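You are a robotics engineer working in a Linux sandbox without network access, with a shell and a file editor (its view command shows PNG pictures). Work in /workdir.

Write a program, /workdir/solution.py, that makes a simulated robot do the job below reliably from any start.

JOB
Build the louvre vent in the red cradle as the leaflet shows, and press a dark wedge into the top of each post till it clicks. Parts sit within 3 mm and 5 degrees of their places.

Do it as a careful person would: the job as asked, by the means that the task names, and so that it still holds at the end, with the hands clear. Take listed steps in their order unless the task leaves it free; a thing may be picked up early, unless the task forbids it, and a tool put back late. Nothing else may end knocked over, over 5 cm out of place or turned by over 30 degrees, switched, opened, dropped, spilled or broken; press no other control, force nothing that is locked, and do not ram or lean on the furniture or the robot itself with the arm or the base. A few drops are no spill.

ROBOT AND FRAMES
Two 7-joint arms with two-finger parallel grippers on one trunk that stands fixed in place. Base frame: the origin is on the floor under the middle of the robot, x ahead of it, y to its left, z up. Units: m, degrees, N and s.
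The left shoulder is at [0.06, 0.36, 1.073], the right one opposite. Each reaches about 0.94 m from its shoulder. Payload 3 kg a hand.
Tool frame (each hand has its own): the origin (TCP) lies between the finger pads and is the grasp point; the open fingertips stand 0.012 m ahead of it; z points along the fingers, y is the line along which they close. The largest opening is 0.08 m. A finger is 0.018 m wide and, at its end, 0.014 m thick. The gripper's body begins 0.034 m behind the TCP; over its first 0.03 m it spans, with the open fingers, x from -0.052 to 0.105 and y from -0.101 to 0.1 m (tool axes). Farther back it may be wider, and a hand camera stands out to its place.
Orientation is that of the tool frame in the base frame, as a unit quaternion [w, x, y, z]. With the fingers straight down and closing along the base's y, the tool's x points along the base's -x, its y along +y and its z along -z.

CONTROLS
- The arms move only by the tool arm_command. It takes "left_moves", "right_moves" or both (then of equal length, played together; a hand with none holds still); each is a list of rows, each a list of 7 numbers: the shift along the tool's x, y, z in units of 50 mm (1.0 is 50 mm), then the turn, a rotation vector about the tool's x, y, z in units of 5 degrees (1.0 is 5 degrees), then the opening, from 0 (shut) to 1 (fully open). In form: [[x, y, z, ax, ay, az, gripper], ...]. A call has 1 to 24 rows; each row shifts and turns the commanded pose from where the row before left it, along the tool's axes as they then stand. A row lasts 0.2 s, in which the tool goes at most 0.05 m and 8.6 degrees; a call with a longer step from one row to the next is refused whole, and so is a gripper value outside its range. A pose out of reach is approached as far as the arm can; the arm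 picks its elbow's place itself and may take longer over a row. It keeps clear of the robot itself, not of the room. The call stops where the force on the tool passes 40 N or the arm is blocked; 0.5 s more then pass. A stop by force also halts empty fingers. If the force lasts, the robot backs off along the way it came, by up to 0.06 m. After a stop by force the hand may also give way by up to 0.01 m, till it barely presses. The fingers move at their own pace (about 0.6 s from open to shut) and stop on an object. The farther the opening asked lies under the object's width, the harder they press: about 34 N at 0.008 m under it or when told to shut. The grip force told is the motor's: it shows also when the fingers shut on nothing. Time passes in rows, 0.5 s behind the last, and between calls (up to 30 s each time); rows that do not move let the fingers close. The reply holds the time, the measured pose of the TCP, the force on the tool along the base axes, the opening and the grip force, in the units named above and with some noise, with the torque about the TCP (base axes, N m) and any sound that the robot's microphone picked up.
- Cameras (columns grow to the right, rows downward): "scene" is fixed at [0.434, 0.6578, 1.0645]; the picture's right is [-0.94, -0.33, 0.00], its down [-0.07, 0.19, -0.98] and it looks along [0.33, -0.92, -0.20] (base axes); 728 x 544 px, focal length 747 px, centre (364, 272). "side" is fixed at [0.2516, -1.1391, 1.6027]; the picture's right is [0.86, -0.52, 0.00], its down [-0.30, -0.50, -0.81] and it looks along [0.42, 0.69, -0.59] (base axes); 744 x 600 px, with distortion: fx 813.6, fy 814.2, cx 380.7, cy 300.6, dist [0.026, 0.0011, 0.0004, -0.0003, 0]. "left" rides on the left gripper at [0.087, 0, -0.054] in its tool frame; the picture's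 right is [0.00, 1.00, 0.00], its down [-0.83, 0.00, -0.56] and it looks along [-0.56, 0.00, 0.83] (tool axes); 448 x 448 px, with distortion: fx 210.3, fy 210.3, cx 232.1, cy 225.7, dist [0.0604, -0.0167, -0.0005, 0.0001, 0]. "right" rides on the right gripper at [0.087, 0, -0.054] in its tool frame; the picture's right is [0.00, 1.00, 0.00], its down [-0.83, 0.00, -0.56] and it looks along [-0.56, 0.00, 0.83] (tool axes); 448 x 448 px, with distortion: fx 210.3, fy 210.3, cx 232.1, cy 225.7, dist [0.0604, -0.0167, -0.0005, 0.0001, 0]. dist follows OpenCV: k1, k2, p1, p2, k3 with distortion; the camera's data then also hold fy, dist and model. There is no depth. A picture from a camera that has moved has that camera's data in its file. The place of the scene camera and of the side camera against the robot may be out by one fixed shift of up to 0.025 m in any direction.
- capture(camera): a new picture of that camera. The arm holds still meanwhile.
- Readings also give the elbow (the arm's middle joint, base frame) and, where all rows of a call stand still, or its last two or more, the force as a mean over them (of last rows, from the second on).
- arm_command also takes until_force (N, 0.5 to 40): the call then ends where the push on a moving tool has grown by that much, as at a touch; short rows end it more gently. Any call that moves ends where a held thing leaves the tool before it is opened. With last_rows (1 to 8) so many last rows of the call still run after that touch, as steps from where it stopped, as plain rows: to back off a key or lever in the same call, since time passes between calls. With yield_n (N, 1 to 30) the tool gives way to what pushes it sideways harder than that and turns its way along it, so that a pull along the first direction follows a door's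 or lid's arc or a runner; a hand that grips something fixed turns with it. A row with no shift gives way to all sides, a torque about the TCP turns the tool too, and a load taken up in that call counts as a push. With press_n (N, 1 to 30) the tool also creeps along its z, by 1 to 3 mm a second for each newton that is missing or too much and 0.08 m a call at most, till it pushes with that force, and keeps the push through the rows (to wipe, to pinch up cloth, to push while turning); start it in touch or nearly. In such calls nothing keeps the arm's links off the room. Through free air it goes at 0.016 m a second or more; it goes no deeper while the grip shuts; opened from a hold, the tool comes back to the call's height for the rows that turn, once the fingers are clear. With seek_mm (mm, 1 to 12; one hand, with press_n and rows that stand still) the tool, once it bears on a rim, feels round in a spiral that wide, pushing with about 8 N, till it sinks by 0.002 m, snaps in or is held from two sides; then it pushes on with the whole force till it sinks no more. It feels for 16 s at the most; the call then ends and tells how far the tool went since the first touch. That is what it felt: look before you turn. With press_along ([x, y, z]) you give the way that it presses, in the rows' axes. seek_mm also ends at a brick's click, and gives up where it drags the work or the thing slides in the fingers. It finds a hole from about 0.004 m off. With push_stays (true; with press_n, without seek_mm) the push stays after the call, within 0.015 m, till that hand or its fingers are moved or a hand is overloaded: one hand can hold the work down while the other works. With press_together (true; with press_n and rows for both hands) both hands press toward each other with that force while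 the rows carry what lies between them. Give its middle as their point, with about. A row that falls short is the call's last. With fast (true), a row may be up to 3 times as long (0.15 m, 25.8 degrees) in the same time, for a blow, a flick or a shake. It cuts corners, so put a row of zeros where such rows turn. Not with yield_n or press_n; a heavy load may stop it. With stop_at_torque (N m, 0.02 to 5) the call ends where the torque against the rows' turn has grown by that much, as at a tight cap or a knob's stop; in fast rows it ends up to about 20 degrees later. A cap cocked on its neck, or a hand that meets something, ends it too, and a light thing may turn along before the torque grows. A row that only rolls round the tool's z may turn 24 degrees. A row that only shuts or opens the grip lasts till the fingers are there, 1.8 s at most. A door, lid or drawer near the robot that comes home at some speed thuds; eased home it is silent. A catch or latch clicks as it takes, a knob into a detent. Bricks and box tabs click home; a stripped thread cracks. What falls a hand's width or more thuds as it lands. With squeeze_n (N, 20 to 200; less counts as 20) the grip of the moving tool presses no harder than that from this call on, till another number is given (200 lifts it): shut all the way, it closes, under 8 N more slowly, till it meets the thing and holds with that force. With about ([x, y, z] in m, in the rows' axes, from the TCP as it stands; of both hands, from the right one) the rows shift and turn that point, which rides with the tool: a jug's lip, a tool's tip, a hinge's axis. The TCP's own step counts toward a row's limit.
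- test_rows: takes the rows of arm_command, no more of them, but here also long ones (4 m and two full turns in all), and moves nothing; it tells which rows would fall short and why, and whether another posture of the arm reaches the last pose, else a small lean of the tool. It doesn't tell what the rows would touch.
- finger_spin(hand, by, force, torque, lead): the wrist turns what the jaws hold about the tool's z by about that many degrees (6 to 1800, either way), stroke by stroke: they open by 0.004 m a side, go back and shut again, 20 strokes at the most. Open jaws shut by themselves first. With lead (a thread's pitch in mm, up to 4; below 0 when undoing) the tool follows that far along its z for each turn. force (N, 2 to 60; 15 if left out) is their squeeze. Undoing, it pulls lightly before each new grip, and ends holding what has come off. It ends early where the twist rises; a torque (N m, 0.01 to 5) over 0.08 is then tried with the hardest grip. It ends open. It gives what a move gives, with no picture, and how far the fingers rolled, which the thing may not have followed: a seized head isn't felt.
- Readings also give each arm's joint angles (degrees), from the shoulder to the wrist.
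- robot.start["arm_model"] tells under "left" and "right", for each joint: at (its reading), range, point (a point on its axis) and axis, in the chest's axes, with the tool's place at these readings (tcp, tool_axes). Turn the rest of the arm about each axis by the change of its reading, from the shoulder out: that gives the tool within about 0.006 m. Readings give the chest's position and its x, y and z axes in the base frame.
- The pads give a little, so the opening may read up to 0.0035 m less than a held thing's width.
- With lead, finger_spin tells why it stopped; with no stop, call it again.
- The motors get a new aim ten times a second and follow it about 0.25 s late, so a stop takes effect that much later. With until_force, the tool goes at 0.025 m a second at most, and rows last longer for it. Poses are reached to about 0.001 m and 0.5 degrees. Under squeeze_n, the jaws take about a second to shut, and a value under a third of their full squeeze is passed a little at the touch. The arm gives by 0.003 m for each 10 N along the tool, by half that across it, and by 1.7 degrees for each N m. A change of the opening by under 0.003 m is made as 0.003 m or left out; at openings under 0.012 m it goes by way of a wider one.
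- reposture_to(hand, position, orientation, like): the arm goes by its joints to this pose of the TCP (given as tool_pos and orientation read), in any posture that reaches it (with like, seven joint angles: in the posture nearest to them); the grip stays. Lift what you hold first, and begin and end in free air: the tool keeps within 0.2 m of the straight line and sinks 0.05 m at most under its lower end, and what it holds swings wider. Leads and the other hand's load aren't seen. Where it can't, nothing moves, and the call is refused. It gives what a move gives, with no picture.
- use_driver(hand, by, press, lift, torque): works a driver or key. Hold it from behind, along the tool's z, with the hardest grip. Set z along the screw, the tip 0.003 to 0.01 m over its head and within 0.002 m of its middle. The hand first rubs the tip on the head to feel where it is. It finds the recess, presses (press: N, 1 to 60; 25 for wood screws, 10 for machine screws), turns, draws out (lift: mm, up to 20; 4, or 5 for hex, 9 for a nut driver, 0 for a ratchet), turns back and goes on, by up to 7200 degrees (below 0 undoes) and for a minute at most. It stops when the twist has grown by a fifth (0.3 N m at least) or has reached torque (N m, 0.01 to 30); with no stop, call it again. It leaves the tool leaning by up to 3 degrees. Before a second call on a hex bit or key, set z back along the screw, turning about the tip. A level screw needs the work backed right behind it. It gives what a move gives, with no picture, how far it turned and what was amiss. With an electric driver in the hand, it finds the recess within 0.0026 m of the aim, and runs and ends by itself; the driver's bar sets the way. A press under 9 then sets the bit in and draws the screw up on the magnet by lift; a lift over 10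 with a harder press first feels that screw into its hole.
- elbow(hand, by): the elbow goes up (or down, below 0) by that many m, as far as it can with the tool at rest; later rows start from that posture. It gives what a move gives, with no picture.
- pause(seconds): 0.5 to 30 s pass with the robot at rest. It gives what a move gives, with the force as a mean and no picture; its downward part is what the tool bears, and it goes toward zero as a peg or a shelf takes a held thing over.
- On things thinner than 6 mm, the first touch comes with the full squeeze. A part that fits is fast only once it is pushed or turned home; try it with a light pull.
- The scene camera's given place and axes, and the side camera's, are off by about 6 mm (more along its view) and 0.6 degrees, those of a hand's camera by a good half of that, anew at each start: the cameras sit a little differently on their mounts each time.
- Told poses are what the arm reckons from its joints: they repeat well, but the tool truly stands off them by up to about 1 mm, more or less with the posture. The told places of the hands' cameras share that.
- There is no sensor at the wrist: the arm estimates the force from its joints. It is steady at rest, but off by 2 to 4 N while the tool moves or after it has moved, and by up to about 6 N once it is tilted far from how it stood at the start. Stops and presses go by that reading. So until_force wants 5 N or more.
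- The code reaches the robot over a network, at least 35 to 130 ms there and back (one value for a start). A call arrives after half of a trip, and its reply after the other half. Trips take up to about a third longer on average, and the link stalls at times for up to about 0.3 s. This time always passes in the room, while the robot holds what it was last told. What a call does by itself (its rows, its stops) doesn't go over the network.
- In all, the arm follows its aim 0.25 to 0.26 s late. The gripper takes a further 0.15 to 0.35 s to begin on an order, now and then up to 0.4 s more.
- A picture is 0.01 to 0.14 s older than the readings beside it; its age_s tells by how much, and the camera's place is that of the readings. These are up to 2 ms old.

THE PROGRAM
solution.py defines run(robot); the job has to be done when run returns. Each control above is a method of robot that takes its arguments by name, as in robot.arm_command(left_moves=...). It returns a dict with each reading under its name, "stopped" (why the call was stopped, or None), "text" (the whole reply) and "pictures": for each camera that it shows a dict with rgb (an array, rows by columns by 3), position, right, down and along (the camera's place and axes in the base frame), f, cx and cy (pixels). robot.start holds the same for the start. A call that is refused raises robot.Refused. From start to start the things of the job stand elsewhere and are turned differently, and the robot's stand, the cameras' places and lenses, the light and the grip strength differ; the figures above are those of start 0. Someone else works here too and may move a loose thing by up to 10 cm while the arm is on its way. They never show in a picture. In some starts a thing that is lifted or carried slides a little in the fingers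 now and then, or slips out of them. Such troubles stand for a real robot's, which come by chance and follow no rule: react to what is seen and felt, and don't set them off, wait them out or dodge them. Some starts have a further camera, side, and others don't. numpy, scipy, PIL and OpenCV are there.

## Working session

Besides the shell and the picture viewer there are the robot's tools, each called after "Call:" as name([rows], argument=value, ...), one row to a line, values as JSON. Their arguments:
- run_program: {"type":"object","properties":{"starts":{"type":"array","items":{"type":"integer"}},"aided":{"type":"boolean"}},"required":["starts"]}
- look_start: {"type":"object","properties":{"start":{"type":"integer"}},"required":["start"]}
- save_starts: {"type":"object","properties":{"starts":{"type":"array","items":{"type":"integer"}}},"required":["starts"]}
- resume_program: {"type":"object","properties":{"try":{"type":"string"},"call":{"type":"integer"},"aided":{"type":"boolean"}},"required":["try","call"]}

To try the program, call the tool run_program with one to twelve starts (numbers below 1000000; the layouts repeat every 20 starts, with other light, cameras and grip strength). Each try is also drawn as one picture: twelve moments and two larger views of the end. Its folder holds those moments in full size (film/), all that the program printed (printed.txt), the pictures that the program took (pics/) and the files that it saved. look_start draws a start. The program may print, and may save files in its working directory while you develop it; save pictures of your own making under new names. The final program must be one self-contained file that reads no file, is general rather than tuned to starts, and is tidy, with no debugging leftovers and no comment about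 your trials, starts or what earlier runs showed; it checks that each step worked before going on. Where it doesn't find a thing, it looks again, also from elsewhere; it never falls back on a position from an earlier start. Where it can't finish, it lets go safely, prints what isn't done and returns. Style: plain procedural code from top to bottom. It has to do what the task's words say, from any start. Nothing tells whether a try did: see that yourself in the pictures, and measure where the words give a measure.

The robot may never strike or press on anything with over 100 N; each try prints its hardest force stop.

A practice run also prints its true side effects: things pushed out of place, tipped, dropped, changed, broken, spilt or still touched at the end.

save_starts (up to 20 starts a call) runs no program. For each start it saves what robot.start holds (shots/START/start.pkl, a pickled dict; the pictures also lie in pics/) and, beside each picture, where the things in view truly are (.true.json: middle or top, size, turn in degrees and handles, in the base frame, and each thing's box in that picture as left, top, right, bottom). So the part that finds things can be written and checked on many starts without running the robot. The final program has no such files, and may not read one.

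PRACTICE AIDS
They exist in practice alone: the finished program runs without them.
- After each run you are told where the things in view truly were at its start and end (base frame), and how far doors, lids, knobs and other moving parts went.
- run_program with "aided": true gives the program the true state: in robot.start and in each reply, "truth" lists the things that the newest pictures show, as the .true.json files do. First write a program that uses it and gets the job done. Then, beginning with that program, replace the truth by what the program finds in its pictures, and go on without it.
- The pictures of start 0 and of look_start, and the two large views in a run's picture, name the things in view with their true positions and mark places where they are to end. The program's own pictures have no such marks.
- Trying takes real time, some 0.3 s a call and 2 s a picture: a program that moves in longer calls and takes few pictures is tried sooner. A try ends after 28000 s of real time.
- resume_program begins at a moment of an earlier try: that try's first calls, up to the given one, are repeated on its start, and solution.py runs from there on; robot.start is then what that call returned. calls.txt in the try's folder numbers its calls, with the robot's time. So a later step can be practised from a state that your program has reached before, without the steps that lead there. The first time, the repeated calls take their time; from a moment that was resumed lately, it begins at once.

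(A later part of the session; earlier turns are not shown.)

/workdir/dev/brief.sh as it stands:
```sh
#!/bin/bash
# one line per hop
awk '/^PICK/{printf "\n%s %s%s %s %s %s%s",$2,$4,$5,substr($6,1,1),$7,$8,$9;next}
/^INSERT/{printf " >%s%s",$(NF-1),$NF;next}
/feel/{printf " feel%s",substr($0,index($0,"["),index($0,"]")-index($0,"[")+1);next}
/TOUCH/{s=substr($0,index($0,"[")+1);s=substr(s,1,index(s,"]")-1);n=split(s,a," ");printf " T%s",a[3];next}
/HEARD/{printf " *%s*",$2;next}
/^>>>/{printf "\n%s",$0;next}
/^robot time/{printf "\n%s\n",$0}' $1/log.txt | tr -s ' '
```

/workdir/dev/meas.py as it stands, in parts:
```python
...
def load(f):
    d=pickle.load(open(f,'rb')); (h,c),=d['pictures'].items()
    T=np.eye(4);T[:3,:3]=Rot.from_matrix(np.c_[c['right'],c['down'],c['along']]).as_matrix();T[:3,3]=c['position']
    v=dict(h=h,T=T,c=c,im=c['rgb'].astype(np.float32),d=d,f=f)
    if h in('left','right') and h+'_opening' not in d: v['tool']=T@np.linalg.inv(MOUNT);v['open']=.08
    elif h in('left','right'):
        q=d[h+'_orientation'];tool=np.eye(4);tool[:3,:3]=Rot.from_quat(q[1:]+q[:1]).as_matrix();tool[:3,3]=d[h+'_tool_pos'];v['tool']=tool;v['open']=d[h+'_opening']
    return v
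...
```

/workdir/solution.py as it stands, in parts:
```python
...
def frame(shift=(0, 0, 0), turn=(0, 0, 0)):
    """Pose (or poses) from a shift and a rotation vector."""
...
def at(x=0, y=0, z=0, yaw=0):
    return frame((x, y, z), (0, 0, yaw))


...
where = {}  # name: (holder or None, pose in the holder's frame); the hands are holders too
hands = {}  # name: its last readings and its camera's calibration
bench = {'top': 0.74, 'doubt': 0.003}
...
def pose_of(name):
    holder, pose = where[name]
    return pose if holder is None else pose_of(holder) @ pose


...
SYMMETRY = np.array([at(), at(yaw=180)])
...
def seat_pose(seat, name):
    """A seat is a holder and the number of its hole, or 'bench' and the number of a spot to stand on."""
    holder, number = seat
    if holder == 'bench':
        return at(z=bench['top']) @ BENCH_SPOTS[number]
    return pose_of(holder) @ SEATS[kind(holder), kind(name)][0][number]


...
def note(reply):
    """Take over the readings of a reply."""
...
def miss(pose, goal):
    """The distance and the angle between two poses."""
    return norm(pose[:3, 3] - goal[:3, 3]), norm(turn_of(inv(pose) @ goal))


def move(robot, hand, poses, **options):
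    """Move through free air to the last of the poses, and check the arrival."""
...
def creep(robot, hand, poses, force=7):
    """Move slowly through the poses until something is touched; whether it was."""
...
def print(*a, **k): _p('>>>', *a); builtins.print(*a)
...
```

```bash
cd /workdir && dev/brief.sh runs/014_start38 | tail -32 | cut -c1-220; python3 dev/err.py 014_start38 340 700 wedge,"top rail" | cut -c1-260 | head -50
```

```text
231 post1 r w14 lean-28 >rail',1) T3.5
248 post2 r w44 lean-12 >rail',0) T4.4
263 toprail r w44 lean-8 >rail',0) T24.3 feel[ 0. -0.5 -21.8]
281 wedge2 r w7 lean-28 >rail',0) T13.3 feel[-0.1 -1.7 -2.6] T13.5 feel[-0.7 -3.6 -1.6] T13.2 feel[-0.6 -1.7 -2. ]
>>> the wedge does not go into its seat >rail',0) T13.4 feel[ 0.8 -0.1 -1.5] T12.7 feel[ 1.4 -1.5 -1.8] T15.9 feel[ 1.5 0. -1.6]
>>> the wedge does not go into its seat T12.7
>>> no arm can bring the wedge to its seat
353 wedge2 l w20 lean-90 T8.
366 wedge2 r w20 lean-12
371 wedge2 r w20 lean20 >('rack',1) T20.9 feel[ -2.7 4.6 -12.7] T19.8 feel[ -2.3 3.3 -12.2] >('rack',1) T7.9 feel[ 3.4 0. -0.1] T8. feel[-0.1 3.9 -0.3] T7.6 feel[ 2.4 1. -0.1]
>>> the wedge does not go into its seat >('rack',1) T7.4 feel[-1.3 3.7 -0.1] T20.2 feel[ -4.4 2.8 -11.9] T8.3 feel[ 3.4 0.1 -0.4]
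>>> the wedge does not go into its seat >('bench',1) T7.9 T7.8 >('bench',1) T7.3 >('bench',1) T6.7
471 wedge2 l w20 lean0
>>> the fingers did not get hold of the wedge
485 wedge2 r w7 lean-28
488 wedge2 r w7 lean-28
490 wedge2 l w4 lean-45
>>> the wedge is not where it was
518 wedge2 l w20 lean-90 T6.7
529 wedge2 r w20 lean-28 T12.3
>>> no arm can bring the wedge to its seat
563 wedge2 l w20 lean-90
565 wedge2 l w20 lean90 T4.8
577 wedge2 r w20 lean-28 >('rack',1) >('rack',1) T14.8 feel[-0.6 0.8 -3.7] T14.6 feel[ 0.7 -1.7 -2.3] T14.7 feel[-1.4 6.3 -6.7]
>>> the wedge does not go into its seat
>>> no arm can bring the wedge to its seat
637 wedge2 l w20 lean-90 T8.5
649 wedge2 r w20 lean-28 >('rack',1) >('rack',1) >('rack',1) T14.1 feel[ 0.3 -2.1 -11.1]
672 wedge2 r w7 lean-28 >rail',0) T14.1 feel[ 1.5 2. -2.6] T13.1 feel[ 0.7 -0.6 -2.2] T14.2 feel[-1.5 -1.6 -1.8]
>>> the wedge does not go into its seat
>>> Not done, because the wedge does not come to sit: wedge on top rail T11.3
robot time 1643 real 2561 cpu 244 calls 703
340 l wedge 1@rac d[-0.2  1.2 -0.6] tilt 0/0 yaw 1 | top rail@bot d[-1.7 -1.9 -0.7] tilt 0/0 yaw -0
342 l wedge 1@rac d[-0.4  2.1 -0.6] tilt 0/0 yaw 1 | wedge 2@Non d[-14.3  -3.7  17.8] tilt 31/86 yaw -1 | top rail@bot d[-1.7 -1.9 -0.7] tilt 0/0 yaw -0
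345 r wedge 1@rac d[-0.1  1.1 -1.1] tilt 0/0 yaw 0 | top rail@bot d[-0.3 -1.  -1.3] tilt 0/0 yaw -0
348 l wedge 1@rac d[-0.9  1.9 -0.6] tilt 0/0 yaw 0 | wedge 2@Non d[-14.3  -3.7  17.8] tilt 31/86 yaw -1 | top rail@bot d[-0.3 -1.  -1.3] tilt 0/0 yaw -0
351 r wedge 1@rac d[-0.9  1.9 -0.6] tilt 0/0 yaw 0 | wedge 2@Non d[ 1.1  0.6 -1.7] tilt 86/86 yaw 1 | top rail@bot d[-1.  -0.8 -1.1] tilt 0/0 yaw -0
353 r wedge 1@rac d[ 0.9  1.3 -1.3] tilt 0/0 yaw 0 | wedge 2@Non d[ 0.4  0.9 -2.5] tilt 86/86 yaw -0 | top rail@bot d[-1.5 -0.7 -1.3] tilt 0/0 yaw -0
356 l wedge 1@rac d[ 0.9  1.3 -1.3] tilt 0/0 yaw 0 | wedge 2@Non d[ 1.3 -0.2 -2. ] tilt 86/86 yaw 1 | top rail@bot d[-1.5 -0.7 -1.3] tilt 0/0 yaw -0
358 l wedge 1@rac d[ 0.9  1.3 -1.3] tilt 0/0 yaw 0 | wedge 2@Non d[ 1.3 -0.2 -2. ] tilt 86/86 yaw 1 | top rail@bot d[-1.5 -0.7 -1.3] tilt 0/0 yaw -0
365 l wedge 1@rac d[ 0.9  1.3 -1.3] tilt 0/0 yaw 0 | wedge 2@lef d[1.1 0.2 1. ] tilt 2/1 yaw -0 | top rail@bot d[-1.5 -0.7 -1.3] tilt 0/0 yaw -0
368 r wedge 1@rac d[ 0.9  1.3 -1.3] tilt 0/0 yaw 0 | wedge 2@lef d[-2.4 -0.2 -2.8] tilt 0/1 yaw 0 | top rail@bot d[-1.5 -0.7 -1.3] tilt 0/0 yaw -0
371 l wedge 1@rac d[ 0.9  1.3 -1.3] tilt 0/0 yaw 0 | wedge 2@lef d[-0.7  0.2  0.2] tilt 5/1 yaw 1 | top rail@bot d[-1.5 -0.7 -1.3] tilt 0/0 yaw -0
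373 r wedge 1@rac d[ 0.9  1.3 -1.3] tilt 0/0 yaw 0 | wedge 2@lef d[-0.3 -0.2  0.2] tilt 5/1 yaw 1 | top rail@bot d[-1.5 -0.7 -1.3] tilt 0/0 yaw -0
382 r wedge 1@rac d[ 1.8 -0.9 -2. ] tilt 0/0 yaw 0 | wedge 2@rig d[-2.  -0.6  3.2] tilt 2/2 yaw 1 | top rail@bot d[-1.5 -0.7 -1.3] tilt 0/0 yaw -0
384 r wedge 1@rac d[ 1.4 -0.8 -2.5] tilt 0/0 yaw 0 | wedge 2@rig d[-2.2 -1.1  3.7] tilt 0/4 yaw 1 | top rail@bot d[-1.5 -0.7 -1.3] tilt 0/0 yaw -0
387 r wedge 1@rac d[ 1.4  1.2 -2.5] tilt 0/0 yaw 0 | wedge 2@rig d[-2.6 -1.2  2.9] tilt 0/0 yaw -0 | top rail@bot d[-1.5 -0.7 -1.3] tilt 0/0 yaw -0
389 r wedge 1@rac d[ 1.4 -1.  -2. ] tilt 0/0 yaw 0 | wedge 2@rig d[-1.7 -0.9  3.3] tilt 3/0 yaw -0 | top rail@bot d[-1.5 -0.7 -1.3] tilt 0/0 yaw -0
392 r wedge 1@rac d[ 0.4 -0.  -2. ] tilt 0/0 yaw 0 | wedge 2@rig d[-2.2 -0.8  2.6] tilt 2/1 yaw -0 | top rail@bot d[-1.5 -0.7 -1.3] tilt 0/0 yaw -0
394 r wedge 1@rac d[ 1.5 -1.2 -2. ] tilt 0/0 yaw 0 | wedge 2@rig d[-1.6 -0.6  3.2] tilt 4/1 yaw -0 | top rail@bot d[-1.5 -0.7 -1.3] tilt 0/0 yaw -0
396 r wedge 1@rac d[ 1.4 -1.4 -2.2] tilt 0/0 yaw 0 | wedge 2@rig d[-1.  -0.7  2.2] tilt 0/3 yaw -1 | top rail@bot d[-1.5 -0.7 -1.3] tilt 0/0 yaw -0
398 r wedge 1@rac d[ 1.  -1.4 -2.4] tilt 0/0 yaw 0 | wedge 2@rig d[-1.3 -0.9  3.1] tilt 0/3 yaw -0 | top rail@bot d[-1.5 -0.7 -1.3] tilt 0/0 yaw -0
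401 r wedge 1@rac d[-2.  -3.3 -2.4] tilt 0/4 yaw -1 | wedge 2@rig d[-2.  -0.9  2.7] tilt 0/2 yaw 0 | top rail@bot d[-1.5 -0.7 -1.3] tilt 0/0 yaw -0
404 r wedge 1@rac d[ 0.3 -1.2 -2.2] tilt 0/4 yaw -0 | wedge 2@rig d[-1.5 -1.1  2.3] tilt 1/2 yaw 0 | top rail@bot d[-1.5 -0.7 -1.3] tilt 0/0 yaw -0
407 r wedge 1@rac d[ 2.3 -2.2 -2.2] tilt 0/0 yaw -0 | wedge 2@rig d[-1.6 -1.4  2.4] tilt 1/0 yaw 0 | top rail@bot d[-1.5 -0.7 -1.3] tilt 0/0 yaw -0
410 r wedge 1@rac d[ 1.2 -1.3 -2.3] tilt 0/0 yaw -0 | wedge 2@rig d[-1.4 -1.   1.9] tilt 2/0 yaw 0 | top rail@bot d[-1.5 -0.7 -1.3] tilt 0/0 yaw -0
413 r wedge 1@rac d[ 1.2 -2.3 -2.3] tilt 0/0 yaw -0 | wedge 2@rig d[-1.4 -0.5  2.2] tilt 0/1 yaw 0 | top rail@bot d[-1.5 -0.7 -1.3] tilt 0/0 yaw -0
420 r wedge 1@rac d[ 1.4 -1.  -2.3] tilt 0/0 yaw 0 | wedge 2@rig d[-1.1 -0.4  2.7] tilt 2/1 yaw -0 | top rail@bot d[-1.5 -0.7 -1.3] tilt 0/0 yaw -0
422 r wedge 1@rac d[ 0.9 -1.  -1.9] tilt 0/0 yaw 0 | wedge 2@rig d[-0.7 -0.9  2.1] tilt 0/2 yaw -0 | top rail@bot d[-1.5 -0.7 -1.3] tilt 0/0 yaw -0
425 r wedge 1@rac d[ 1.9 -1.  -1.9] tilt 0/0 yaw 0 | wedge 2@rig d[-1.8 -0.9  2.2] tilt 1/0 yaw 0 | top rail@bot d[-1.5 -0.7 -1.3] tilt 0/0 yaw -0
428 r wedge 1@rac d[ 0.9 -1.  -2.1] tilt 0/0 yaw -0 | wedge 2@rig d[-1.5 -1.1  2.7] tilt 2/0 yaw 0 | top rail@bot d[-1.5 -0.7 -1.3] tilt 0/0 yaw -0
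431 r wedge 1@rac d[ 2.9  1.  -2.1] tilt 0/0 yaw 1 | wedge 2@rig d[-1.1 -1.1  3.1] tilt 1/1 yaw 0 | top rail@bot d[-1.5 -0.7 -1.3] tilt 0/0 yaw -0
433 r wedge 1@rac d[ 1.2 -0.9 -2. ] tilt 0/0 yaw 0 | wedge 2@rig d[-0.8 -0.8  3. ] tilt 1/1 yaw 0 | top rail@bot d[-1.5 -0.7 -1.3] tilt 0/0 yaw -0
436 r wedge 1@rac d[ 0.2 -3.9 -2. ] tilt 0/0 yaw 0 | wedge 2@rig d[-2.  -1.2  2.9] tilt 1/1 yaw -1 | top rail@bot d[-1.5 -0.7 -1.3] tilt 0/0 yaw -0
444 r wedge 1@rac d[-0.8 -3.9 -2. ] tilt 0/0 yaw 0 | wedge 2@rig d[-4.  -0.4  2.7] tilt 6/0 yaw 0 | top rail@bot d[-1.5 -0.7 -1.3] tilt 0/0 yaw -0
446 r wedge 1@rac d[-0.8 -3.9 -2. ] tilt 0/0 yaw 0 | wedge 2@rig d[-3.2 -0.6  3.3] tilt 3/6 yaw 0 | top rail@bot d[-1.5 -0.7 -1.3] tilt 0/0 yaw -0
448 r wedge 1@rac d[-0.8 -3.9 -2. ] tilt 0/0 yaw 0 | wedge 2@rig d[-3.6 -0.6  2.8] tilt 3/3 yaw -0 | top rail@bot d[-1.5 -0.7 -1.3] tilt 0/0 yaw -0
450 r wedge 1@rac d[-0.8 -3.9 -2. ] tilt 0/0 yaw 0 | wedge 2@rig d[-3.6 -0.3  2.8] tilt 3/3 yaw -0 | top rail@bot d[-1.5 -0.7 -1.3] tilt 0/0 yaw -0
452 r wedge 1@rac d[-0.8 -3.9 -2. ] tilt 0/0 yaw 0 | wedge 2@rig d[-4.4 -0.1  2.8] tilt 2/6 yaw -0 | top rail@bot d[-1.5 -0.7 -1.3] tilt 0/0 yaw -0
454 r wedge 1@rac d[-0.8 -3.9 -2. ] tilt 0/0 yaw 0 | wedge 2@rig d[-4.2 -0.6  2.5] tilt 4/6 yaw -0 | top rail@bot d[-1.5 -0.7 -1.3] tilt 0/0 yaw -0
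456 r wedge 1@rac d[-0.8 -3.9 -2. ] tilt 0/0 yaw 0 | wedge 2@rig d[-4.3 -1.4  3.2] tilt 2/10 yaw 0 | top rail@bot d[-1.5 -0.7 -1.3] tilt 0/0 yaw -0
458 r wedge 1@rac d[-0.8 -3.9 -2. ] tilt 0/0 yaw 0 | wedge 2@rig d[-5.1 -0.6  2.5] tilt 4/8 yaw -0 | top rail@bot d[-1.5 -0.7 -1.3] tilt 0/0 yaw -0
460 r wedge 1@rac d[-0.8 -3.9 -2. ] tilt 0/0 yaw 0 | wedge 2@rig d[-5.6 -0.6  2.1] tilt 0/12 yaw 0 | top rail@bot d[-1.5 -0.7 -1.3] tilt 0/0 yaw -0
462 r wedge 1@rac d[-0.8 -3.9 -2. ] tilt 0/0 yaw 0 | wedge 2@rig d[-0.6 -0.6  0.6] tilt 12/12 yaw -0 | top rail@bot d[-1.5 -0.7 -1.3] tilt 0/0 yaw -0
464 r wedge 1@rac d[-0.8 -3.9 -2. ] tilt 0/0 yaw 0 | wedge 2@rig d[ 0.3 -0.5  1.2] tilt 3/0 yaw -0 | top rail@bot d[-1.5 -0.7 -1.3] tilt 0/0 yaw -0
466 r wedge 1@rac d[-0.8 -3.9 -2. ] tilt 0/0 yaw 0 | wedge 2@rig d[-0.6 -0.3  1.6] tilt 2/4 yaw 0 | top rail@bot d[-1.5 -0.7 -1.3] tilt 0/0 yaw -0
468 r wedge 1@rac d[-0.8 -3.9 -2. ] tilt 0/0 yaw 0 | wedge 2@rig d[-0.5 -0.7  1.5] tilt 0/1 yaw 0 | top rail@bot d[-1.5 -0.7 -1.3] tilt 0/0 yaw -0
471 r wedge 1@rac d[-0.8 -3.9 -2. ] tilt 0/0 yaw 0 | wedge 2@Non d[-4.6 -7.3 16.2] tilt 7/86 yaw -89 | top rail@bot d[-1.5 -0.7 -1.3] tilt 0/0 yaw -0
475 l wedge 1@rac d[-0.8 -3.9 -2. ] tilt 0/0 yaw 0 | wedge 2@Non d[-3.6 -5.8 23.3] tilt 16/86 yaw -90 | top rail@bot d[-1.5 -0.7 -1.3] tilt 0/0 yaw -0
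477 l wedge 1@rac d[-0.8 -3.9 -2. ] tilt 0/0 yaw 0 | wedge 2@Non d[-3.4 -7.6 13. ] tilt 6/86 yaw 90 | top rail@bot d[-1.5 -0.7 -1.3] tilt 0/0 yaw -0
488 r wedge 1@rac d[-0.8 -3.9 -2. ] tilt 0/0 yaw 0 | wedge 2@Non d[10.8 -0.3 11.7] tilt 6/86 yaw -3 | top rail@bot d[-1.5 -0.7 -1.3] tilt 0/0 yaw -0
490 r wedge 1@rac d[-0.8 -3.9 -2. ] tilt 0/0 yaw 0 | top rail@bot d[-1.5 -0.7 -1.3] tilt 0/0 yaw -0
```

```bash
cd /workdir && cat dev/zoom.py dev/off.py | head -80; python3 dev/err.py 014_start38 281 335 wedge,"top rail",cradle,"bottom rail" | cut -c1-300 | sed 's/wedge 1@rac[^|]*|//' | head -24; sed -n '/^PICK 281/,/^PICK 353/p' runs/014_start38/log.txt | head -70 | cut -c1-200
```

```text
# zoom.py out name half scale cols run:n ...  raw crop beside overlay, centred on the thing as known after the look
exec(open('/workdir/dev/off.py').read())
import os
out,name,h,sc,cols=sys.argv[1],sys.argv[2],int(sys.argv[3]),int(sys.argv[4]),int(sys.argv[5]);ims=[]
for a in sys.argv[6:]:
    r,n=a.split(':');n=int(n);r=glob.glob('/workdir/runs/*'+r)[-1];v=replay(r,n)
    nm=name if name in where else [k for k in where if kind(k)==name and where[k][0] in hands][0]
    c=np.clip(pixels(v,middle_of(nm)[None,:3,3])[:,0].round().astype(int),h,447-h)
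    raw=np.uint8(np.clip(np.maximum(v['light'],0)**(1/2.2)/255,0,1)**.7*255)[...,::-1][c[1]-h:c[1]+h,c[0]-h:c[0]+h]
    raw=cv2.resize(raw,None,fx=sc,fy=sc,interpolation=cv2.INTER_CUBIC);o=raw.copy()
    marks,nn,l=outline(v,model_of([nm]),np.eye(4));ok=v['distance'][(direction_of(nn),*cells(v,pixels(v,marks)))]<1.2
    for p,k in zip(pixels(v,marks).T,ok): cv2.circle(o,tuple(np.round((p-c+h+.5)*sc-.5).astype(int)),1,(0,255,255) if k else (255,0,255),-1)
    cv2.putText(raw,a,(4,14),0,.5,(255,255,255),1);ims.append(np.hstack([raw,o]))
while len(ims)%cols: ims.append(np.zeros_like(ims[0]))
cv2.imwrite(out,np.vstack([np.hstack(ims[i:i+cols]) for i in range(0,len(ims),cols)]))
"""offline helpers"""
import pickle,sys,time,glob,json
for _f in sorted(glob.glob('/workdir/src/[1-9]_*.py')): exec(compile(open(_f).read(),_f,'exec'))
np.set_printoptions(precision=2,suppress=True,linewidth=200)
def setup(st):
    where.clear()
    for h in('left','right'):
        q=st[h+'_orientation'];T=frame(st[h+'_tool_pos']);T[:3,:3]=Rotation.from_quat(q[1:]+q[:1]).as_matrix()
        where[h]=None,T;hands[h]=dict(opening=st[h+'_opening'],mount=np.eye(4),green=np.zeros(3),shoulder=np.array([.06,.36 if h=='left' else -.36,1.073]))
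NAMES={'red vent cradle':'cradle','dark bottom rail':'bottom rail','light top rail':'top rail','pale slat':'slat','tenoned post':'post','dark wedge':'wedge','slat rack':'rack'}
def truth_of(s):
    T={}
    for k in(s%20,s%20+100):
        for f in glob.glob(f'/workdir/shots/{k}/pics/*.true.json'):
            for t in json.load(open(f))['things']: T[(t['name'],tuple(np.round(t['centre'],2)))]=t
    out=[]
    for t in T.values():
        if not any(t['name']==u['name'] and norm(np.subtract(t['centre'],u['centre']))<.015 for u in out): out.append(t)
    return out
def world_from(things,flip=0):
    lying=[]
    for t in things:
        k=NAMES.get(t['name']) or ('leaflet' if 'leaflet' in t['name'] else None)
        if k in('cradle','rack','bottom rail','top rail'): where[k]=None,at(*t['centre'][:2],t['centre'][2]-t['size'][2]/2,t['yaw'])
        if k=='leaflet': where[k]=None,at(*t['centre'][:2],.74,t['yaw'])@at(y=-.0965)
        if k=='post' and t['tilt']>20: lying.append(t)
    for k in('slat','post','wedge'):
        for i,seat in enumerate(SEATS['rack',k][0]):
            P=pose_of('rack')@seat
            if k!='post' or any(t['name']=='tenoned post' and t['tilt']<20 and norm(P[:2,3]-t['centre'][:2])<.02 for t in things): where[f'{k} {i+1}']='rack',seat
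    return lying
def overlay(v,names,sc=2):
    im=np.uint8(np.clip(np.maximum(v['light'],0)**(1/2.2),0,255))[...,::-1];im=cv2.resize(im,None,fx=sc,fy=sc,interpolation=cv2.INTER_CUBIC)
    names=[n for n in names if n not in hands]
    if names:
        marks,n,l=outline(v,model_of(names),np.eye(4));ok=v['distance'][(direction_of(n),*cells(v,pixels(v,marks)))]<1.2
        for p,o in zip(pixels(v,marks).T,ok): cv2.circle(im,tuple(np.round((p+.5)*sc-.5).astype(int)),0 if sc<3 else 1,(0,255,255) if o else (255,0,255),-1)
    return im
def replay(run,n):
    w,h,b,c,*l=pickle.load(open(f'{run}/state{n-1:03d}.pkl','rb'));lost.clear();lost.update(*l);clicked.clear();clicked.update(c);where.clear();where.update(w);hands.clear();hands.update(h);bench.update(b)
    pic,hand=pickle.load(open(f'{run}/pic{n:03d}.pkl','rb'));return develop(pic,hand)
def fmt(P): return '[%.4f %.4f %.4f|%s]' % (*P[:3, 3], ' '.join('%.1f' % a for a in turn_of(P)))
281 r cradle@Non d[ 2.6 -2.1 -1.7] tilt 0/0 yaw -0 |  wedge 2@rac d[-1.8  0.4 -1.2] tilt 0/0 yaw 0 | top rail@bot d[-2.   1.7 -1.5] tilt 0/0 yaw -0 | bottom rail@cra d[ 2.6 -2.  -1.7] tilt 0/0 yaw -0
283 r cradle@Non d[ 2.6 -2.1 -1.7] tilt 0/0 yaw -0 |  wedge 2@rac d[ 1.   2.1 -1.4] tilt 0/0 yaw 0 | top rail@bot d[-2.   1.7 -1.5] tilt 0/0 yaw -0 | bottom rail@cra d[ 2.6 -2.  -1.7] tilt 0/0 yaw -0
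285 r cradle@Non d[ 2.6 -2.1 -1.7] tilt 0/0 yaw -0 |  wedge 2@rac d[ 1.3  1.9 -1.3] tilt 0/0 yaw 0 | top rail@bot d[-2.   1.7 -1.5] tilt 0/0 yaw -0 | bottom rail@cra d[ 2.6 -2.  -1.7] tilt 0/0 yaw -0
291 r cradle@Non d[ 0.9  1.2 -0.8] tilt 0/0 yaw -0 |  wedge 2@rig d[0.7 0.4 0.1] tilt 2/2 yaw 0 | top rail@bot d[-1.  -1.3 -0.6] tilt 0/0 yaw -0 | bottom rail@cra d[ 0.9  1.2 -0.5] tilt 0/0 yaw -0
292 r cradle@Non d[ 1.2  1.1 -0.8] tilt 0/0 yaw -0 |  wedge 2@rig d[ 1.3 -0.4  0.1] tilt 3/1 yaw -0 | top rail@bot d[-1.2 -1.2 -0.7] tilt 0/0 yaw -0 | bottom rail@cra d[ 1.1  1.1 -0.5] tilt 0/0 yaw -0
297 r cradle@Non d[ 1.2  1.  -0.6] tilt 0/0 yaw -0 |  wedge 2@rig d[ 1.6 -2.3  0.2] tilt 2/9 yaw -1 | top rail@bot d[-0.4 -1.8 -0.5] tilt 0/0 yaw -0 | bottom rail@cra d[ 0.3  1.7 -0.3] tilt 0/0 yaw -0
302 r cradle@Non d[ 1.1  0.7 -0.9] tilt 0/0 yaw -0 |  wedge 2@rig d[ 0.7 -3.3 -0.2] tilt 1/13 yaw -2 | top rail@bot d[-0.3 -1.7 -0.8] tilt 0/0 yaw -0 | bottom rail@cra d[ 0.4  1.4 -0.6] tilt 0/0 yaw -0
309 r cradle@Non d[ 1.2  0.7 -0.5] tilt 0/0 yaw -0 |  wedge 2@rig d[ 0.7 -4.6  1.1] tilt 1/18 yaw -1 | top rail@bot d[-0.6 -1.8 -0.4] tilt 0/0 yaw -0 | bottom rail@cra d[ 0.3  1.5 -0.2] tilt 0/0 yaw -0
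310 r cradle@Non d[ 1.4  0.8 -0.5] tilt 0/0 yaw -0 |  wedge 2@rig d[ 0.8 -4.5  1.1] tilt 1/18 yaw -1 | top rail@bot d[-0.5 -1.8 -0.4] tilt 0/0 yaw -0 | bottom rail@cra d[ 0.4  1.5 -0.3] tilt 0/0 yaw -0
315 r cradle@Non d[ 1.4  1.  -0.5] tilt 0/0 yaw -0 |  wedge 2@rig d[ 1.1 -6.1  0.6] tilt 1/20 yaw -2 | top rail@bot d[-1.2 -1.1 -0.4] tilt 0/0 yaw -0 | bottom rail@cra d[ 0.3  1.7 -0.3] tilt 0/0 yaw -0
320 r cradle@Non d[ 1.2  0.9 -0.5] tilt 0/0 yaw -0 |  wedge 2@rig d[ 0.4 -6.6 -0.6] tilt 1/25 yaw -2 | top rail@bot d[-0.3 -1.8 -0.5] tilt 0/0 yaw -0 | bottom rail@cra d[ 0.2  1.7 -0.3] tilt 0/0 yaw -0
335 r cradle@Non d[ 2.6  0.2 -1.1] tilt 0/0 yaw -0 |  top rail@bot d[-1.3 -0.9 -1. ] tilt 0/0 yaw -0 | bottom rail@cra d[ 1.5  0.9 -0.8] tilt 0/0 yaw -0
PICK 281 t=615 wedge 2 right w7 lean -28 x0 z32 [0.7313 0.0998 0.7558|0.0 0.3 -89.5]
    travel 282 right [0.731 0.1   0.924] q [39.6, 47.7, -4.9, 75.9, -21.8, 35.5, 52.1] est [ 0.656 36.471 54.012]
   look 283 right t=618 faint 22
     fit rack        0.85 (e0.85 c0.92 L2143) d [3.2 1.8 0.3] mm [-0.  -0.1 -0.1] deg
     discover rack right 0.85 [0.7729 0.1219 0.7387|0.0 0.1 -89.6]
     fit wedge 2     0.60 (e0.65 c0.94 L128) d [-0.1 -0.  -0. ] mm [-0.  -0.2  0. ] deg
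   look 285 right t=621 faint 16
     fit rack        0.85 (e0.85 c0.93 L2271) d [ 0.2 -0.2  0.5] mm [0.1 0.  0. ] deg
     fit wedge 2     0.75 (e0.79 c0.97 L170) d [-0.1 -0.   0.2] mm [-0.  -0.  -0.1] deg
    follow 287 right err [ 0.1 -1.  -0.1] [ 0.2 -0.3  0.1] F [ 0.7 -0.7  0.5] o 0.0287 
    fingers right 0 -> 0.0058 35.6 [ 0.2 -1.  -0.5]
INSERT 289 t=628 wedge 2 ('top rail', 0)
    travel 290 right [ 0.911 -0.256  0.938] q [-9.4, 60.1, 25.3, 56.9, -6.0, 43.6, -37.0] est [  0.696  45.189 -47.951]
   look 291 right t=631 faint 23
     fit wedge 2     0.61 (e0.63 c0.67 L263) d [-0.2 -0.4  1.3] mm [-0.   2.1 -0.1] deg
     fit cradle      0.86 (e0.87 c0.65 L3224) d [ 1.8 -3.3  0.7] mm [ 0.  -0.1 -0.1] deg
     discover cradle right 0.85 [0.8386 -0.1679 0.7391|0.1 -0.0 130.5]
     fit top rail    0.78 (e0.93 c0.44 L1158) d [ 0.1 -0.  -0.1] mm [-0.1 -0.1 -0. ] deg
   look 292 right t=631 faint 23
     fit wedge 2     0.62 (e0.64 c0.65 L267) d [-0.1  0.2 -0. ] mm [ 0.1  0.4 -0.2] deg
     fit cradle      0.87 (e0.87 c0.69 L3171) d [-0.3  0.1  0.4] mm [ 0.  -0.1 -0. ] deg
     fit top rail    0.84 (e0.92 c0.52 L1162) d [ 0.  -0.1 -0.2] mm [-0.1 -0.1 -0. ] deg
    follow 293 right err [ 0.4  0.4 13.3] [ 0.1 -0.2  0.1] F [ 0.2 -1.5  1.6] o 0.0058 TOUCH
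    feel [-0.1 -1.7 -2.6] F [-2.1  0.8  6.5] 
    follow 295 right err [ 0.1 -0.8 -5.6] [ 0.   0.  -0.6] F [-0.6 -1.7 -0.9] o 0.0058 
   look 297 right t=658 faint 22
     fit wedge 2     0.65 (e0.68 c0.68 L259) d [-1.5  0.1  2.5] mm [ 0.2 -1.1 -0.4] deg
     fit cradle      0.82 (e0.82 c0.73 L2593) d [-0.   0.1  0.5] mm [ 0.  -0.1  0.2] deg
     fit top rail    0.91 (e0.92 c0.67 L1163) d [ 0.1 -0.  -0.1] mm [-0.1 -0.1 -0. ] deg
    follow 298 right err [ 0.8 -0.  13.5] [-0.2 -0.3  0.5] F [ 1.  -1.2  0.1] o 0.0058 TOUCH
    feel [-0.7 -3.6 -1.6] F [-2.9  1.   7.8] 
    follow 300 right err [-0.1  0.5 -6.6] [-0.4  0.6 -0.4] F [-0.3 -1.7 -1.6] o 0.0058 
   look 302 right t=681 faint 23
     fit wedge 2     0.59 (e0.61 c0.62 L254) d [0.  0.2 0.3] mm [ 0.1  1.7 -0.1] deg
     fit cradle      0.82 (e0.82 c0.69 L2731) d [0.  0.3 0.1] mm [ 0.  -0.1 -0. ] deg
     fit top rail    0.78 (e0.92 c0.46 L1148) d [ 0.3 -0.1 -0.2] mm [-0.1 -0.   0. ] deg
    follow 303 right err [ 0.  -0.6 13.2] [-0.3  0.  -0.3] F [-1.1 -2.3 -0.1] o 0.0058 TOUCH
    feel [-0.6 -1.7 -2. ] F [-2.3  2.7  5.7] 
    follow 305 right err [ 0.2 -0.7 -4.9] [-0.3  0.5 -0.5] F [ 0.8 -0.1 -2.6] o 0.0058 
>>> the wedge does not go into its seat
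INSERT 307 t=705 wedge 2 ('top rail', 0)
    travel 308 right [ 0.913 -0.253  0.935] q [-3.4, 58.9, 14.6, 57.1, 10.7, 40.9, -46.7] est [  0.696  42.936 -52.531]
   look 309 right t=706 faint 21
     fit wedge 2     0.59 (e0.61 c0.62 L243) d [ 0.1 -0.4  1.3] mm [-0.  -0.8 -0.1] deg
     fit cradle      0.83 (e0.83 c0.72 L2577) d [-0.2 -0.   0.5] mm [ 0.  -0.2  0. ] deg
     discover cradle right 0.13 [0.8873 -0.0886 0.7393|0.1 0.0 78.6]
     fit top rail    0.89 (e0.93 c0.57 L1120) d [ 0.  -0.2 -0.2] mm [-0.1 -0.   0. ] deg
   look 310 right t=706 faint 21
     fit wedge 2     0.64 (e0.66 c0.62 L235) d [ 0.  -0.2  0. ] mm [ 0.  -0.3 -0.1] deg
     fit cradle      0.81 (e0.81 c0.72 L2574) d [-0.2 -0.   0.3] mm [ 0.  -0.2 -0. ] deg
     fit top rail    0.88 (e0.92 c0.57 L1114) d [ 0.  -0.2 -0.2] mm [-0.1 -0.   0. ] deg
    follow 311 right err [ 0.2 -0.6 13.4] [-0.1  0.1 -0.1] F [ 1.4 -1.5  0.1] o 0.0058 TOUCH
    feel [ 0.8 -0.1 -1.5] F [-3.2  1.8  8.7] 
    follow 313 right err [ 0.5 -0.9 -7.5] [-0.   0.  -0.5] F [ 0.8 -0.5 -1.1] o 0.0058 
   look 315 right t=733 faint 22
     fit wedge 2     0.50 (e0.52 c0.65 L236) d [-0.   0.1  0.1] mm [-0.   1.3 -0.1] deg
     fit cradle      0.80 (e0.80 c0.73 L2571) d [-0.1 -0.3  0.2] mm [-0.  -0.2 -0.1] deg
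     fit top rail    0.85 (e0.92 c0.54 L1155) d [ 0.1 -0.2 -0.1] mm [-0.1 -0.1 -0. ] deg
    follow 316 right err [ 0.3 -0.9 12.7] [-0.1 -0.2  0.3] F [ 0.2 -1.8  0. ] o 0.0058 TOUCH
    feel [ 1.4 -1.5 -1.8] F [-2.6  1.4  7.1] 
    follow 318 right err [ 0.5 -0.4 -6. ] [-0.3  0.5 -0. ] F [ 1.4 -1.  -2.6] o 0.0058 
   look 320 right t=755 faint 21
     fit wedge 2     0.59 (e0.61 c0.65 L233) d [-0.  -0.2  2.1] mm [-0.   0.1 -0.1] deg
     fit cradle      0.81 (e0.81 c0.73 L2558) d [0.1 0.1 0.1] mm [ 0.  -0.2  0.1] deg
     fit top rail    0.88 (e0.92 c0.57 L1119) d [ 0.1 -0.1 -0.2] mm [-0.1 -0.1 -0. ] deg
    follow 321 right err [ 0.6 -0.2 15.9] [-0.2  0.1 -0.1] F [ 0.  -1.9  1.1] o 0.0058 TOUCH
    feel [ 1.5  0.  -1.6] F [-2.4  1.1  8.4] 
    follow 323 right err [ 0.1 -0.6 -6.9] [-0.2  0.6  0. ] F [-0.9 -0.2 -0.5] o 0.0056 
>>> the wedge does not go into its seat
SETDOWN wedge 2
```

```bash
cd /workdir && python3 dev/zoom.py /tmp/a.png wedge 60 3 2 014_start38:292 014_start38:302 014_start38:320 014_start38:384 014_start38:394 014_start38:410 && cp runs/014_start38/v292.jpg /tmp/b.jpg
```

```text
(no output)
```

View /tmp/a.png

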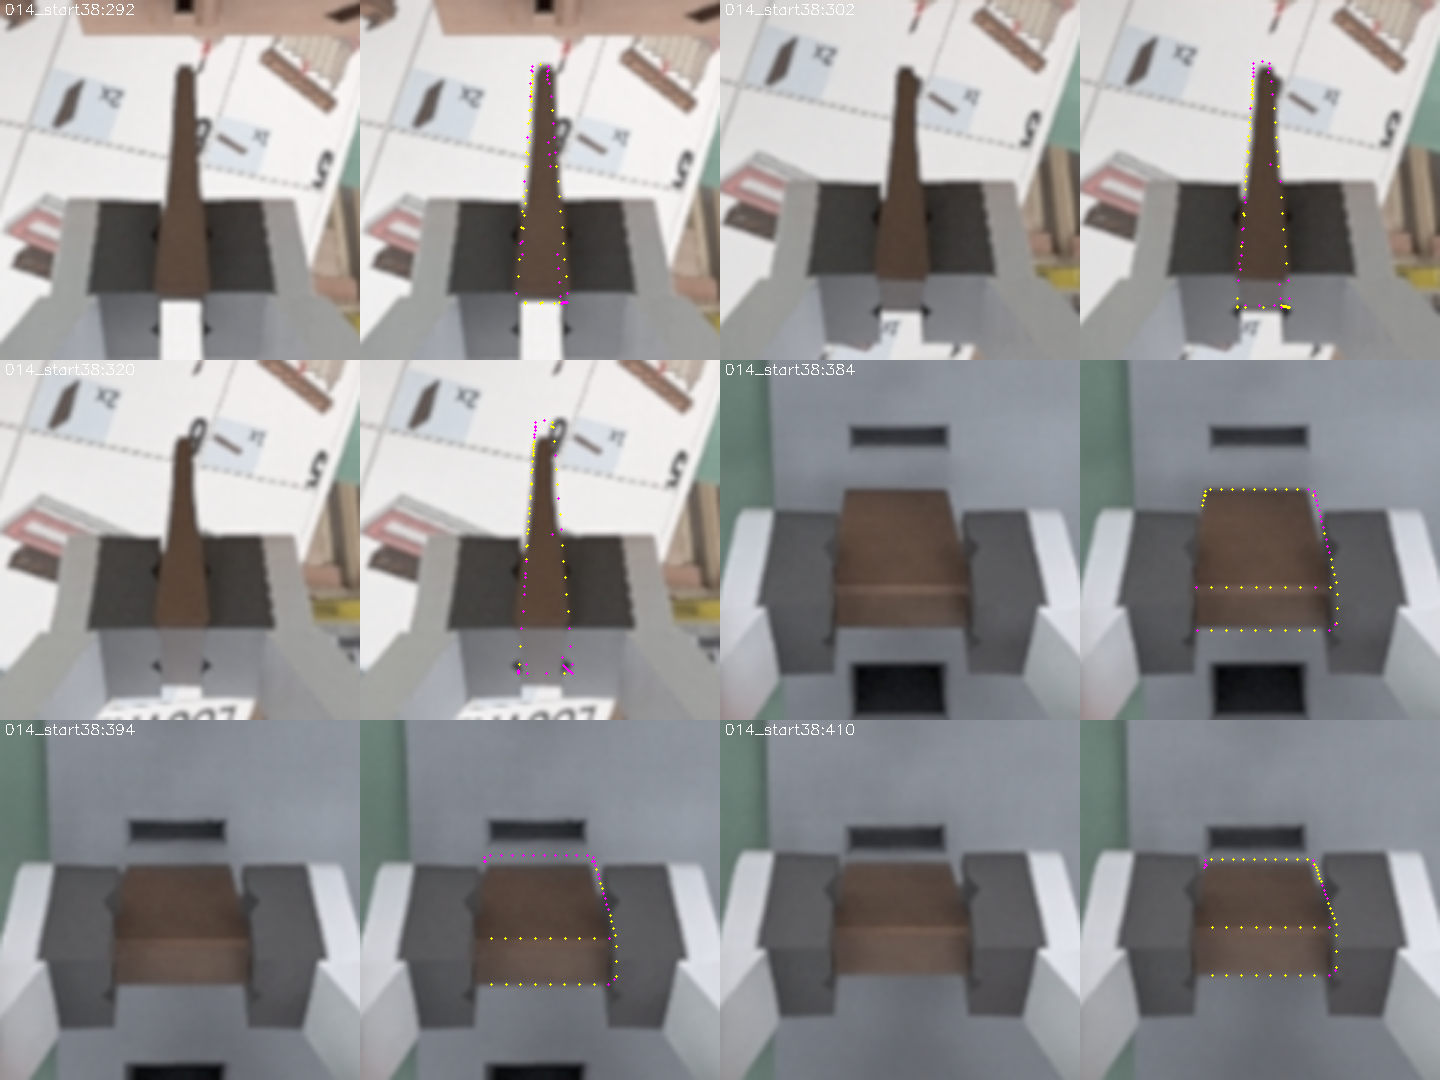

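View /tmp/b.jpg

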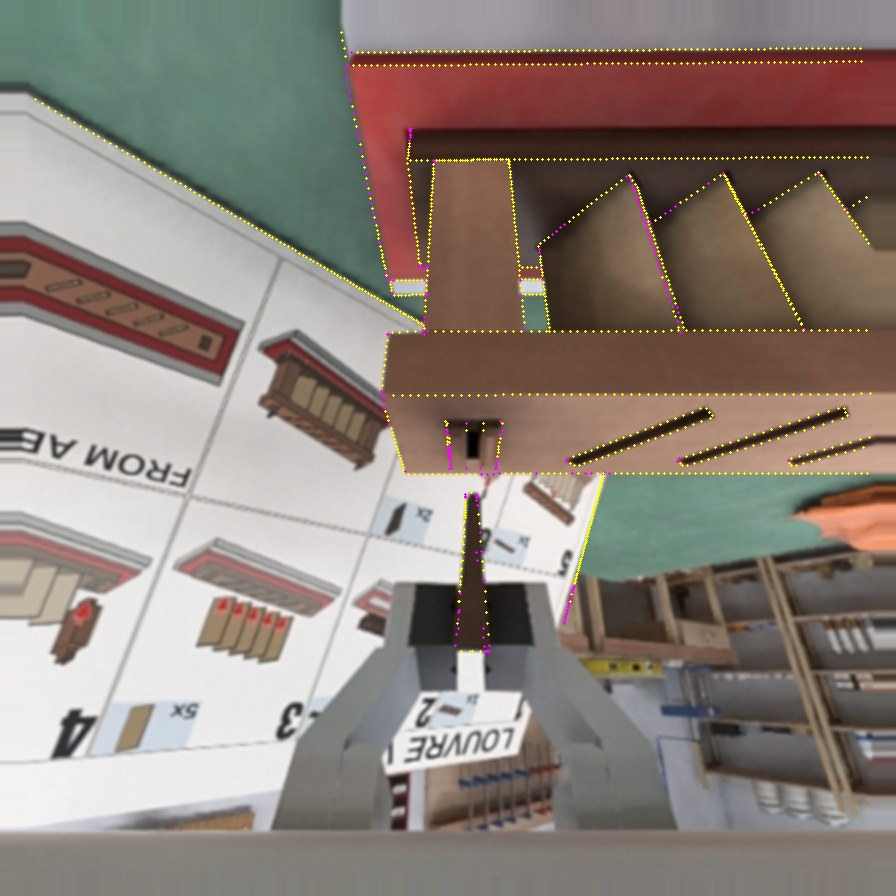

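```bash
cd /workdir && ls dev && cat > dev/x1.py <<'EOF'

import pickle
def run(robot):
    np.set_printoptions(suppress=True, linewidth=200, precision=2)
    w,h,b,c,l=pickle.load(open('/workdir/runs/014_start38/state296.pkl','rb'))
    where.update(w);hands.update(h);bench.update(b)
    note(robot.capture(camera='right') and robot.pause(seconds=.5))
    hand,name,seat='right','wedge 2',('top rail',0)
    twin=min(SYMMETRY,key=lambda t:miss(seat_pose(seat,name)@t,pose_of(name))[1])
    S=seat_pose(seat,name)@twin
    def tool(lift): return at(z=lift)@S@inv(where[name][1])
    def tell(tag):
        r=robot.pause(seconds=.5);note(r)
        T=robot.capture(camera=hand)['truth']
        wd=min((t for t in T if t['name']=='dark wedge'),key=lambda t:norm(t['centre']-S[:3,3]))
        ps=min((t for t in T if t['name']=='tenoned post'),key=lambda t:norm(t['centre']-S[:3,3]))
        print(tag,'high %.1f'%((pose_of(hand)-tool(0))[2,3]*1e3),'tilt',wd['tilt'],'rel',(np.subtract(wd['centre'],ps['centre']))@S[:3,:3]*1e3,'F',np.array(r['right_wrist_force'])@S[:3,:3],'Tq',np.array(r['right_wrist_torque'])@S[:3,:3])
    tell('start')
    for aside in (0,0,.001,-.001,.002,-.002,.003,-.003):
        aim=frame(aside*S[:3,1])
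        move(robot,hand,[aim@tool(.02)]);tell(' hover')
        t=creep(robot,hand,[aim@tool(.005)],6);tell('aside %.0f %s'%(aside*1e3,t))
        move(robot,hand,[aim@tool(.02)],pace=.02)
EOF
cat src/[1-9]_*.py dev/x1.py > solution.py
```

```text
base0.py
brief.sh
conf.py
crop.py
d1.py
d2.py
debug.py
e1.py
e2.py
e3.py
e4.py
err.py
k1.py
m1.py
m2.py
m3.py
mc.py
meas.py
mont.py
off.py
slides.py
t1.py
t2.py
t3.py
t4.py
t5.py
t6.py
t7.py
t8.py
t9.py
zoom.py
```

Call:
resume_program(try="014_start38", call=292, aided=true)

```text
start 38: the program ran to its end; ended at 686 s after 60 calls; force stops 0; side effects: lv wedge1 is still touched; picture: runs/015_start38/film.png
truly, at the start (base frame, m): red vent cradle middle [0.837, -0.168, 0.755], turned -49.0 degrees; dark bottom rail middle [0.8, -0.462, 0.762], turned -9.0 degrees; light top rail middle [0.84, -0.585, 0.759], turned 151.0 degrees; pale slat middle [0.81, 0.213, 0.804], turned -45.0 degrees; pale slat middle [0.81, 0.169, 0.804], turned -45.0 degrees; pale slat middle [0.81, 0.125, 0.804], turned -45.0 degrees; pale slat middle [0.81, 0.081, 0.804], turned -45.0 degrees; pale slat middle [0.81, 0.037, 0.804], turned -45.0 degrees; tenoned post middle [0.734, 0.349, 0.764], turned -89.0 degrees; tenoned post middle [0.73, 0.035, 0.812], turned -90.0 degrees; dark wedge middle [0.73, 0.15, 0.773], turned -90.0 degrees; dark wedge middle [0.73, 0.1, 0.773], turned -90.0 degrees; slat rack middle [0.77, 0.125, 0.754], turned -90.0 degrees; orange work shirt middle [0.773, 0.48, 0.75], its own corners (two of the hem, then the upper outer ends) [[0.931, 0.525, 0.749], [0.931, 0.433, 0.75], [0.828, 0.38, 0.75], [0.828, 0.58, 0.75]], the middle of its top edge [0.956, 0.48, 0.742], 29%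 lying open
truly, at the end (base frame, m): red vent cradle middle [0.837, -0.168, 0.755], turned -49.0 degrees; dark bottom rail middle [0.837, -0.168, 0.773], turned -49.0 degrees; light top rail middle [0.837, -0.169, 0.876], turned 131.0 degrees; pale slat middle [0.859, -0.194, 0.825], turned -4.0 degrees; pale slat middle [0.815, -0.143, 0.825], turned -4.0 degrees; pale slat middle [0.793, -0.117, 0.825], turned -4.0 degrees; pale slat middle [0.837, -0.169, 0.825], turned -4.0 degrees; pale slat middle [0.881, -0.22, 0.825], turned -4.0 degrees; tenoned post middle [0.911, -0.254, 0.83], turned 131.0 degrees; tenoned post middle [0.764, -0.083, 0.829], turned 131.0 degrees; dark wedge middle [0.731, 0.148, 0.773], turned -90.0 degrees; dark wedge middle [0.91, -0.256, 0.912], turned -49.0 degrees; louvre vent leaflet middle [1.1, -0.2, 0.873], turned -90.0 degrees; vent rail board middle [0.794, -0.503, 0.744], turned -99.0 degrees; slat rack middle [0.771, 0.123, 0.754], turned -90.0 degrees
truly, parts that move: brown spares carton left bottom flap turns from 90 (shut) to 0 (open) degrees: 0 at the start, 0 to 0 on the way, 0 at the end
start high 32.0 tilt 1 rel [ 0.11 -4.17 94.  ] F [ 0.11 -0.49 -0.7 ] Tq [0.13 0.01 0.06]
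 hover high 19.6 tilt 3 rel [-0.95  0.7  82.  ] F [ 0.61 -0.52 -0.4 ] Tq [ 0.15 -0.06  0.03]
aside 0 True high 10.2 tilt 3 rel [-0.28  1.45 73.  ] F [ 0.73 -0.23  0.  ] Tq [ 0.08  0.13 -0.06]
 hover high 21.0 tilt 3 rel [ 0.45  0.81 83.  ] F [-0.07  0.06 -1.9 ] Tq [ 0.15 -0.02 -0.07]
aside 0 True high 10.2 tilt 3 rel [-0.28  1.45 73.  ] F [-0.3  -0.66 -0.7 ] Tq [-0.02 -0.01 -0.04]
 hover high 19.8 tilt 3 rel [ 0.35  2.22 82.  ] F [-0.51 -0.75 -0.7 ] Tq [0.18 0.   0.01]
aside 1 True high 10.1 tilt 3 rel [-0.28  1.45 73.  ] F [ 0.09  0.72 -0.1 ] Tq [0.04 0.09 0.12]
 hover high 19.8 tilt 3 rel [-0.2   0.05 83.  ] F [ 0.86 -1.   -1.1 ] Tq [0.21 0.09 0.07]
aside -1 False high 5.0 tilt 2 rel [-0.05 -1.37 67.  ] F [0.38 1.52 0.1 ] Tq [-0.13  0.05  0.01]
 hover high 20.4 tilt 2 rel [-0.42  2.87 83.  ] F [-0.06 -0.08 -0.9 ] Tq [ 0.22 -0.    0.02]
aside 2 True high 10.1 tilt 3 rel [-0.39  2.86 73.  ] F [ 1.57 -0.16 -0.8 ] Tq [0.12 0.36 0.11]
 hover high 19.7 tilt 3 rel [-0.08 -1.36 82.  ] F [ 0.84  0.21 -1.1 ] Tq [ 0.    0.13 -0.  ]
aside -2 False high 4.9 tilt 2 rel [-0.05 -1.37 68.  ] F [ 2.24 -0.46 -0.19] Tq [0.14 0.13 0.18]
 hover high 20.3 tilt 2 rel [-0.53  4.28 83.  ] F [-0.06 -1.   -0.1 ] Tq [ 0.04  0.11 -0.02]
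aside 3 True high 10.0 tilt 3 rel [ 0.26  3.62 73.  ] F [ 0.18 -0.55  0.1 ] Tq [0.16 0.08 0.01]
 hover high 19.7 tilt 3 rel [-1.38 -2.88 82.  ] F [-0.23  0.19 -0.4 ] Tq [-0.04 -0.03 -0.01]
aside -3 False high 5.2 tilt 3 rel [ 0.71 -2.02 67.  ] F [-1.3 -0.6 -0.3] Tq [ 0.17 -0.16  0.  ]
```

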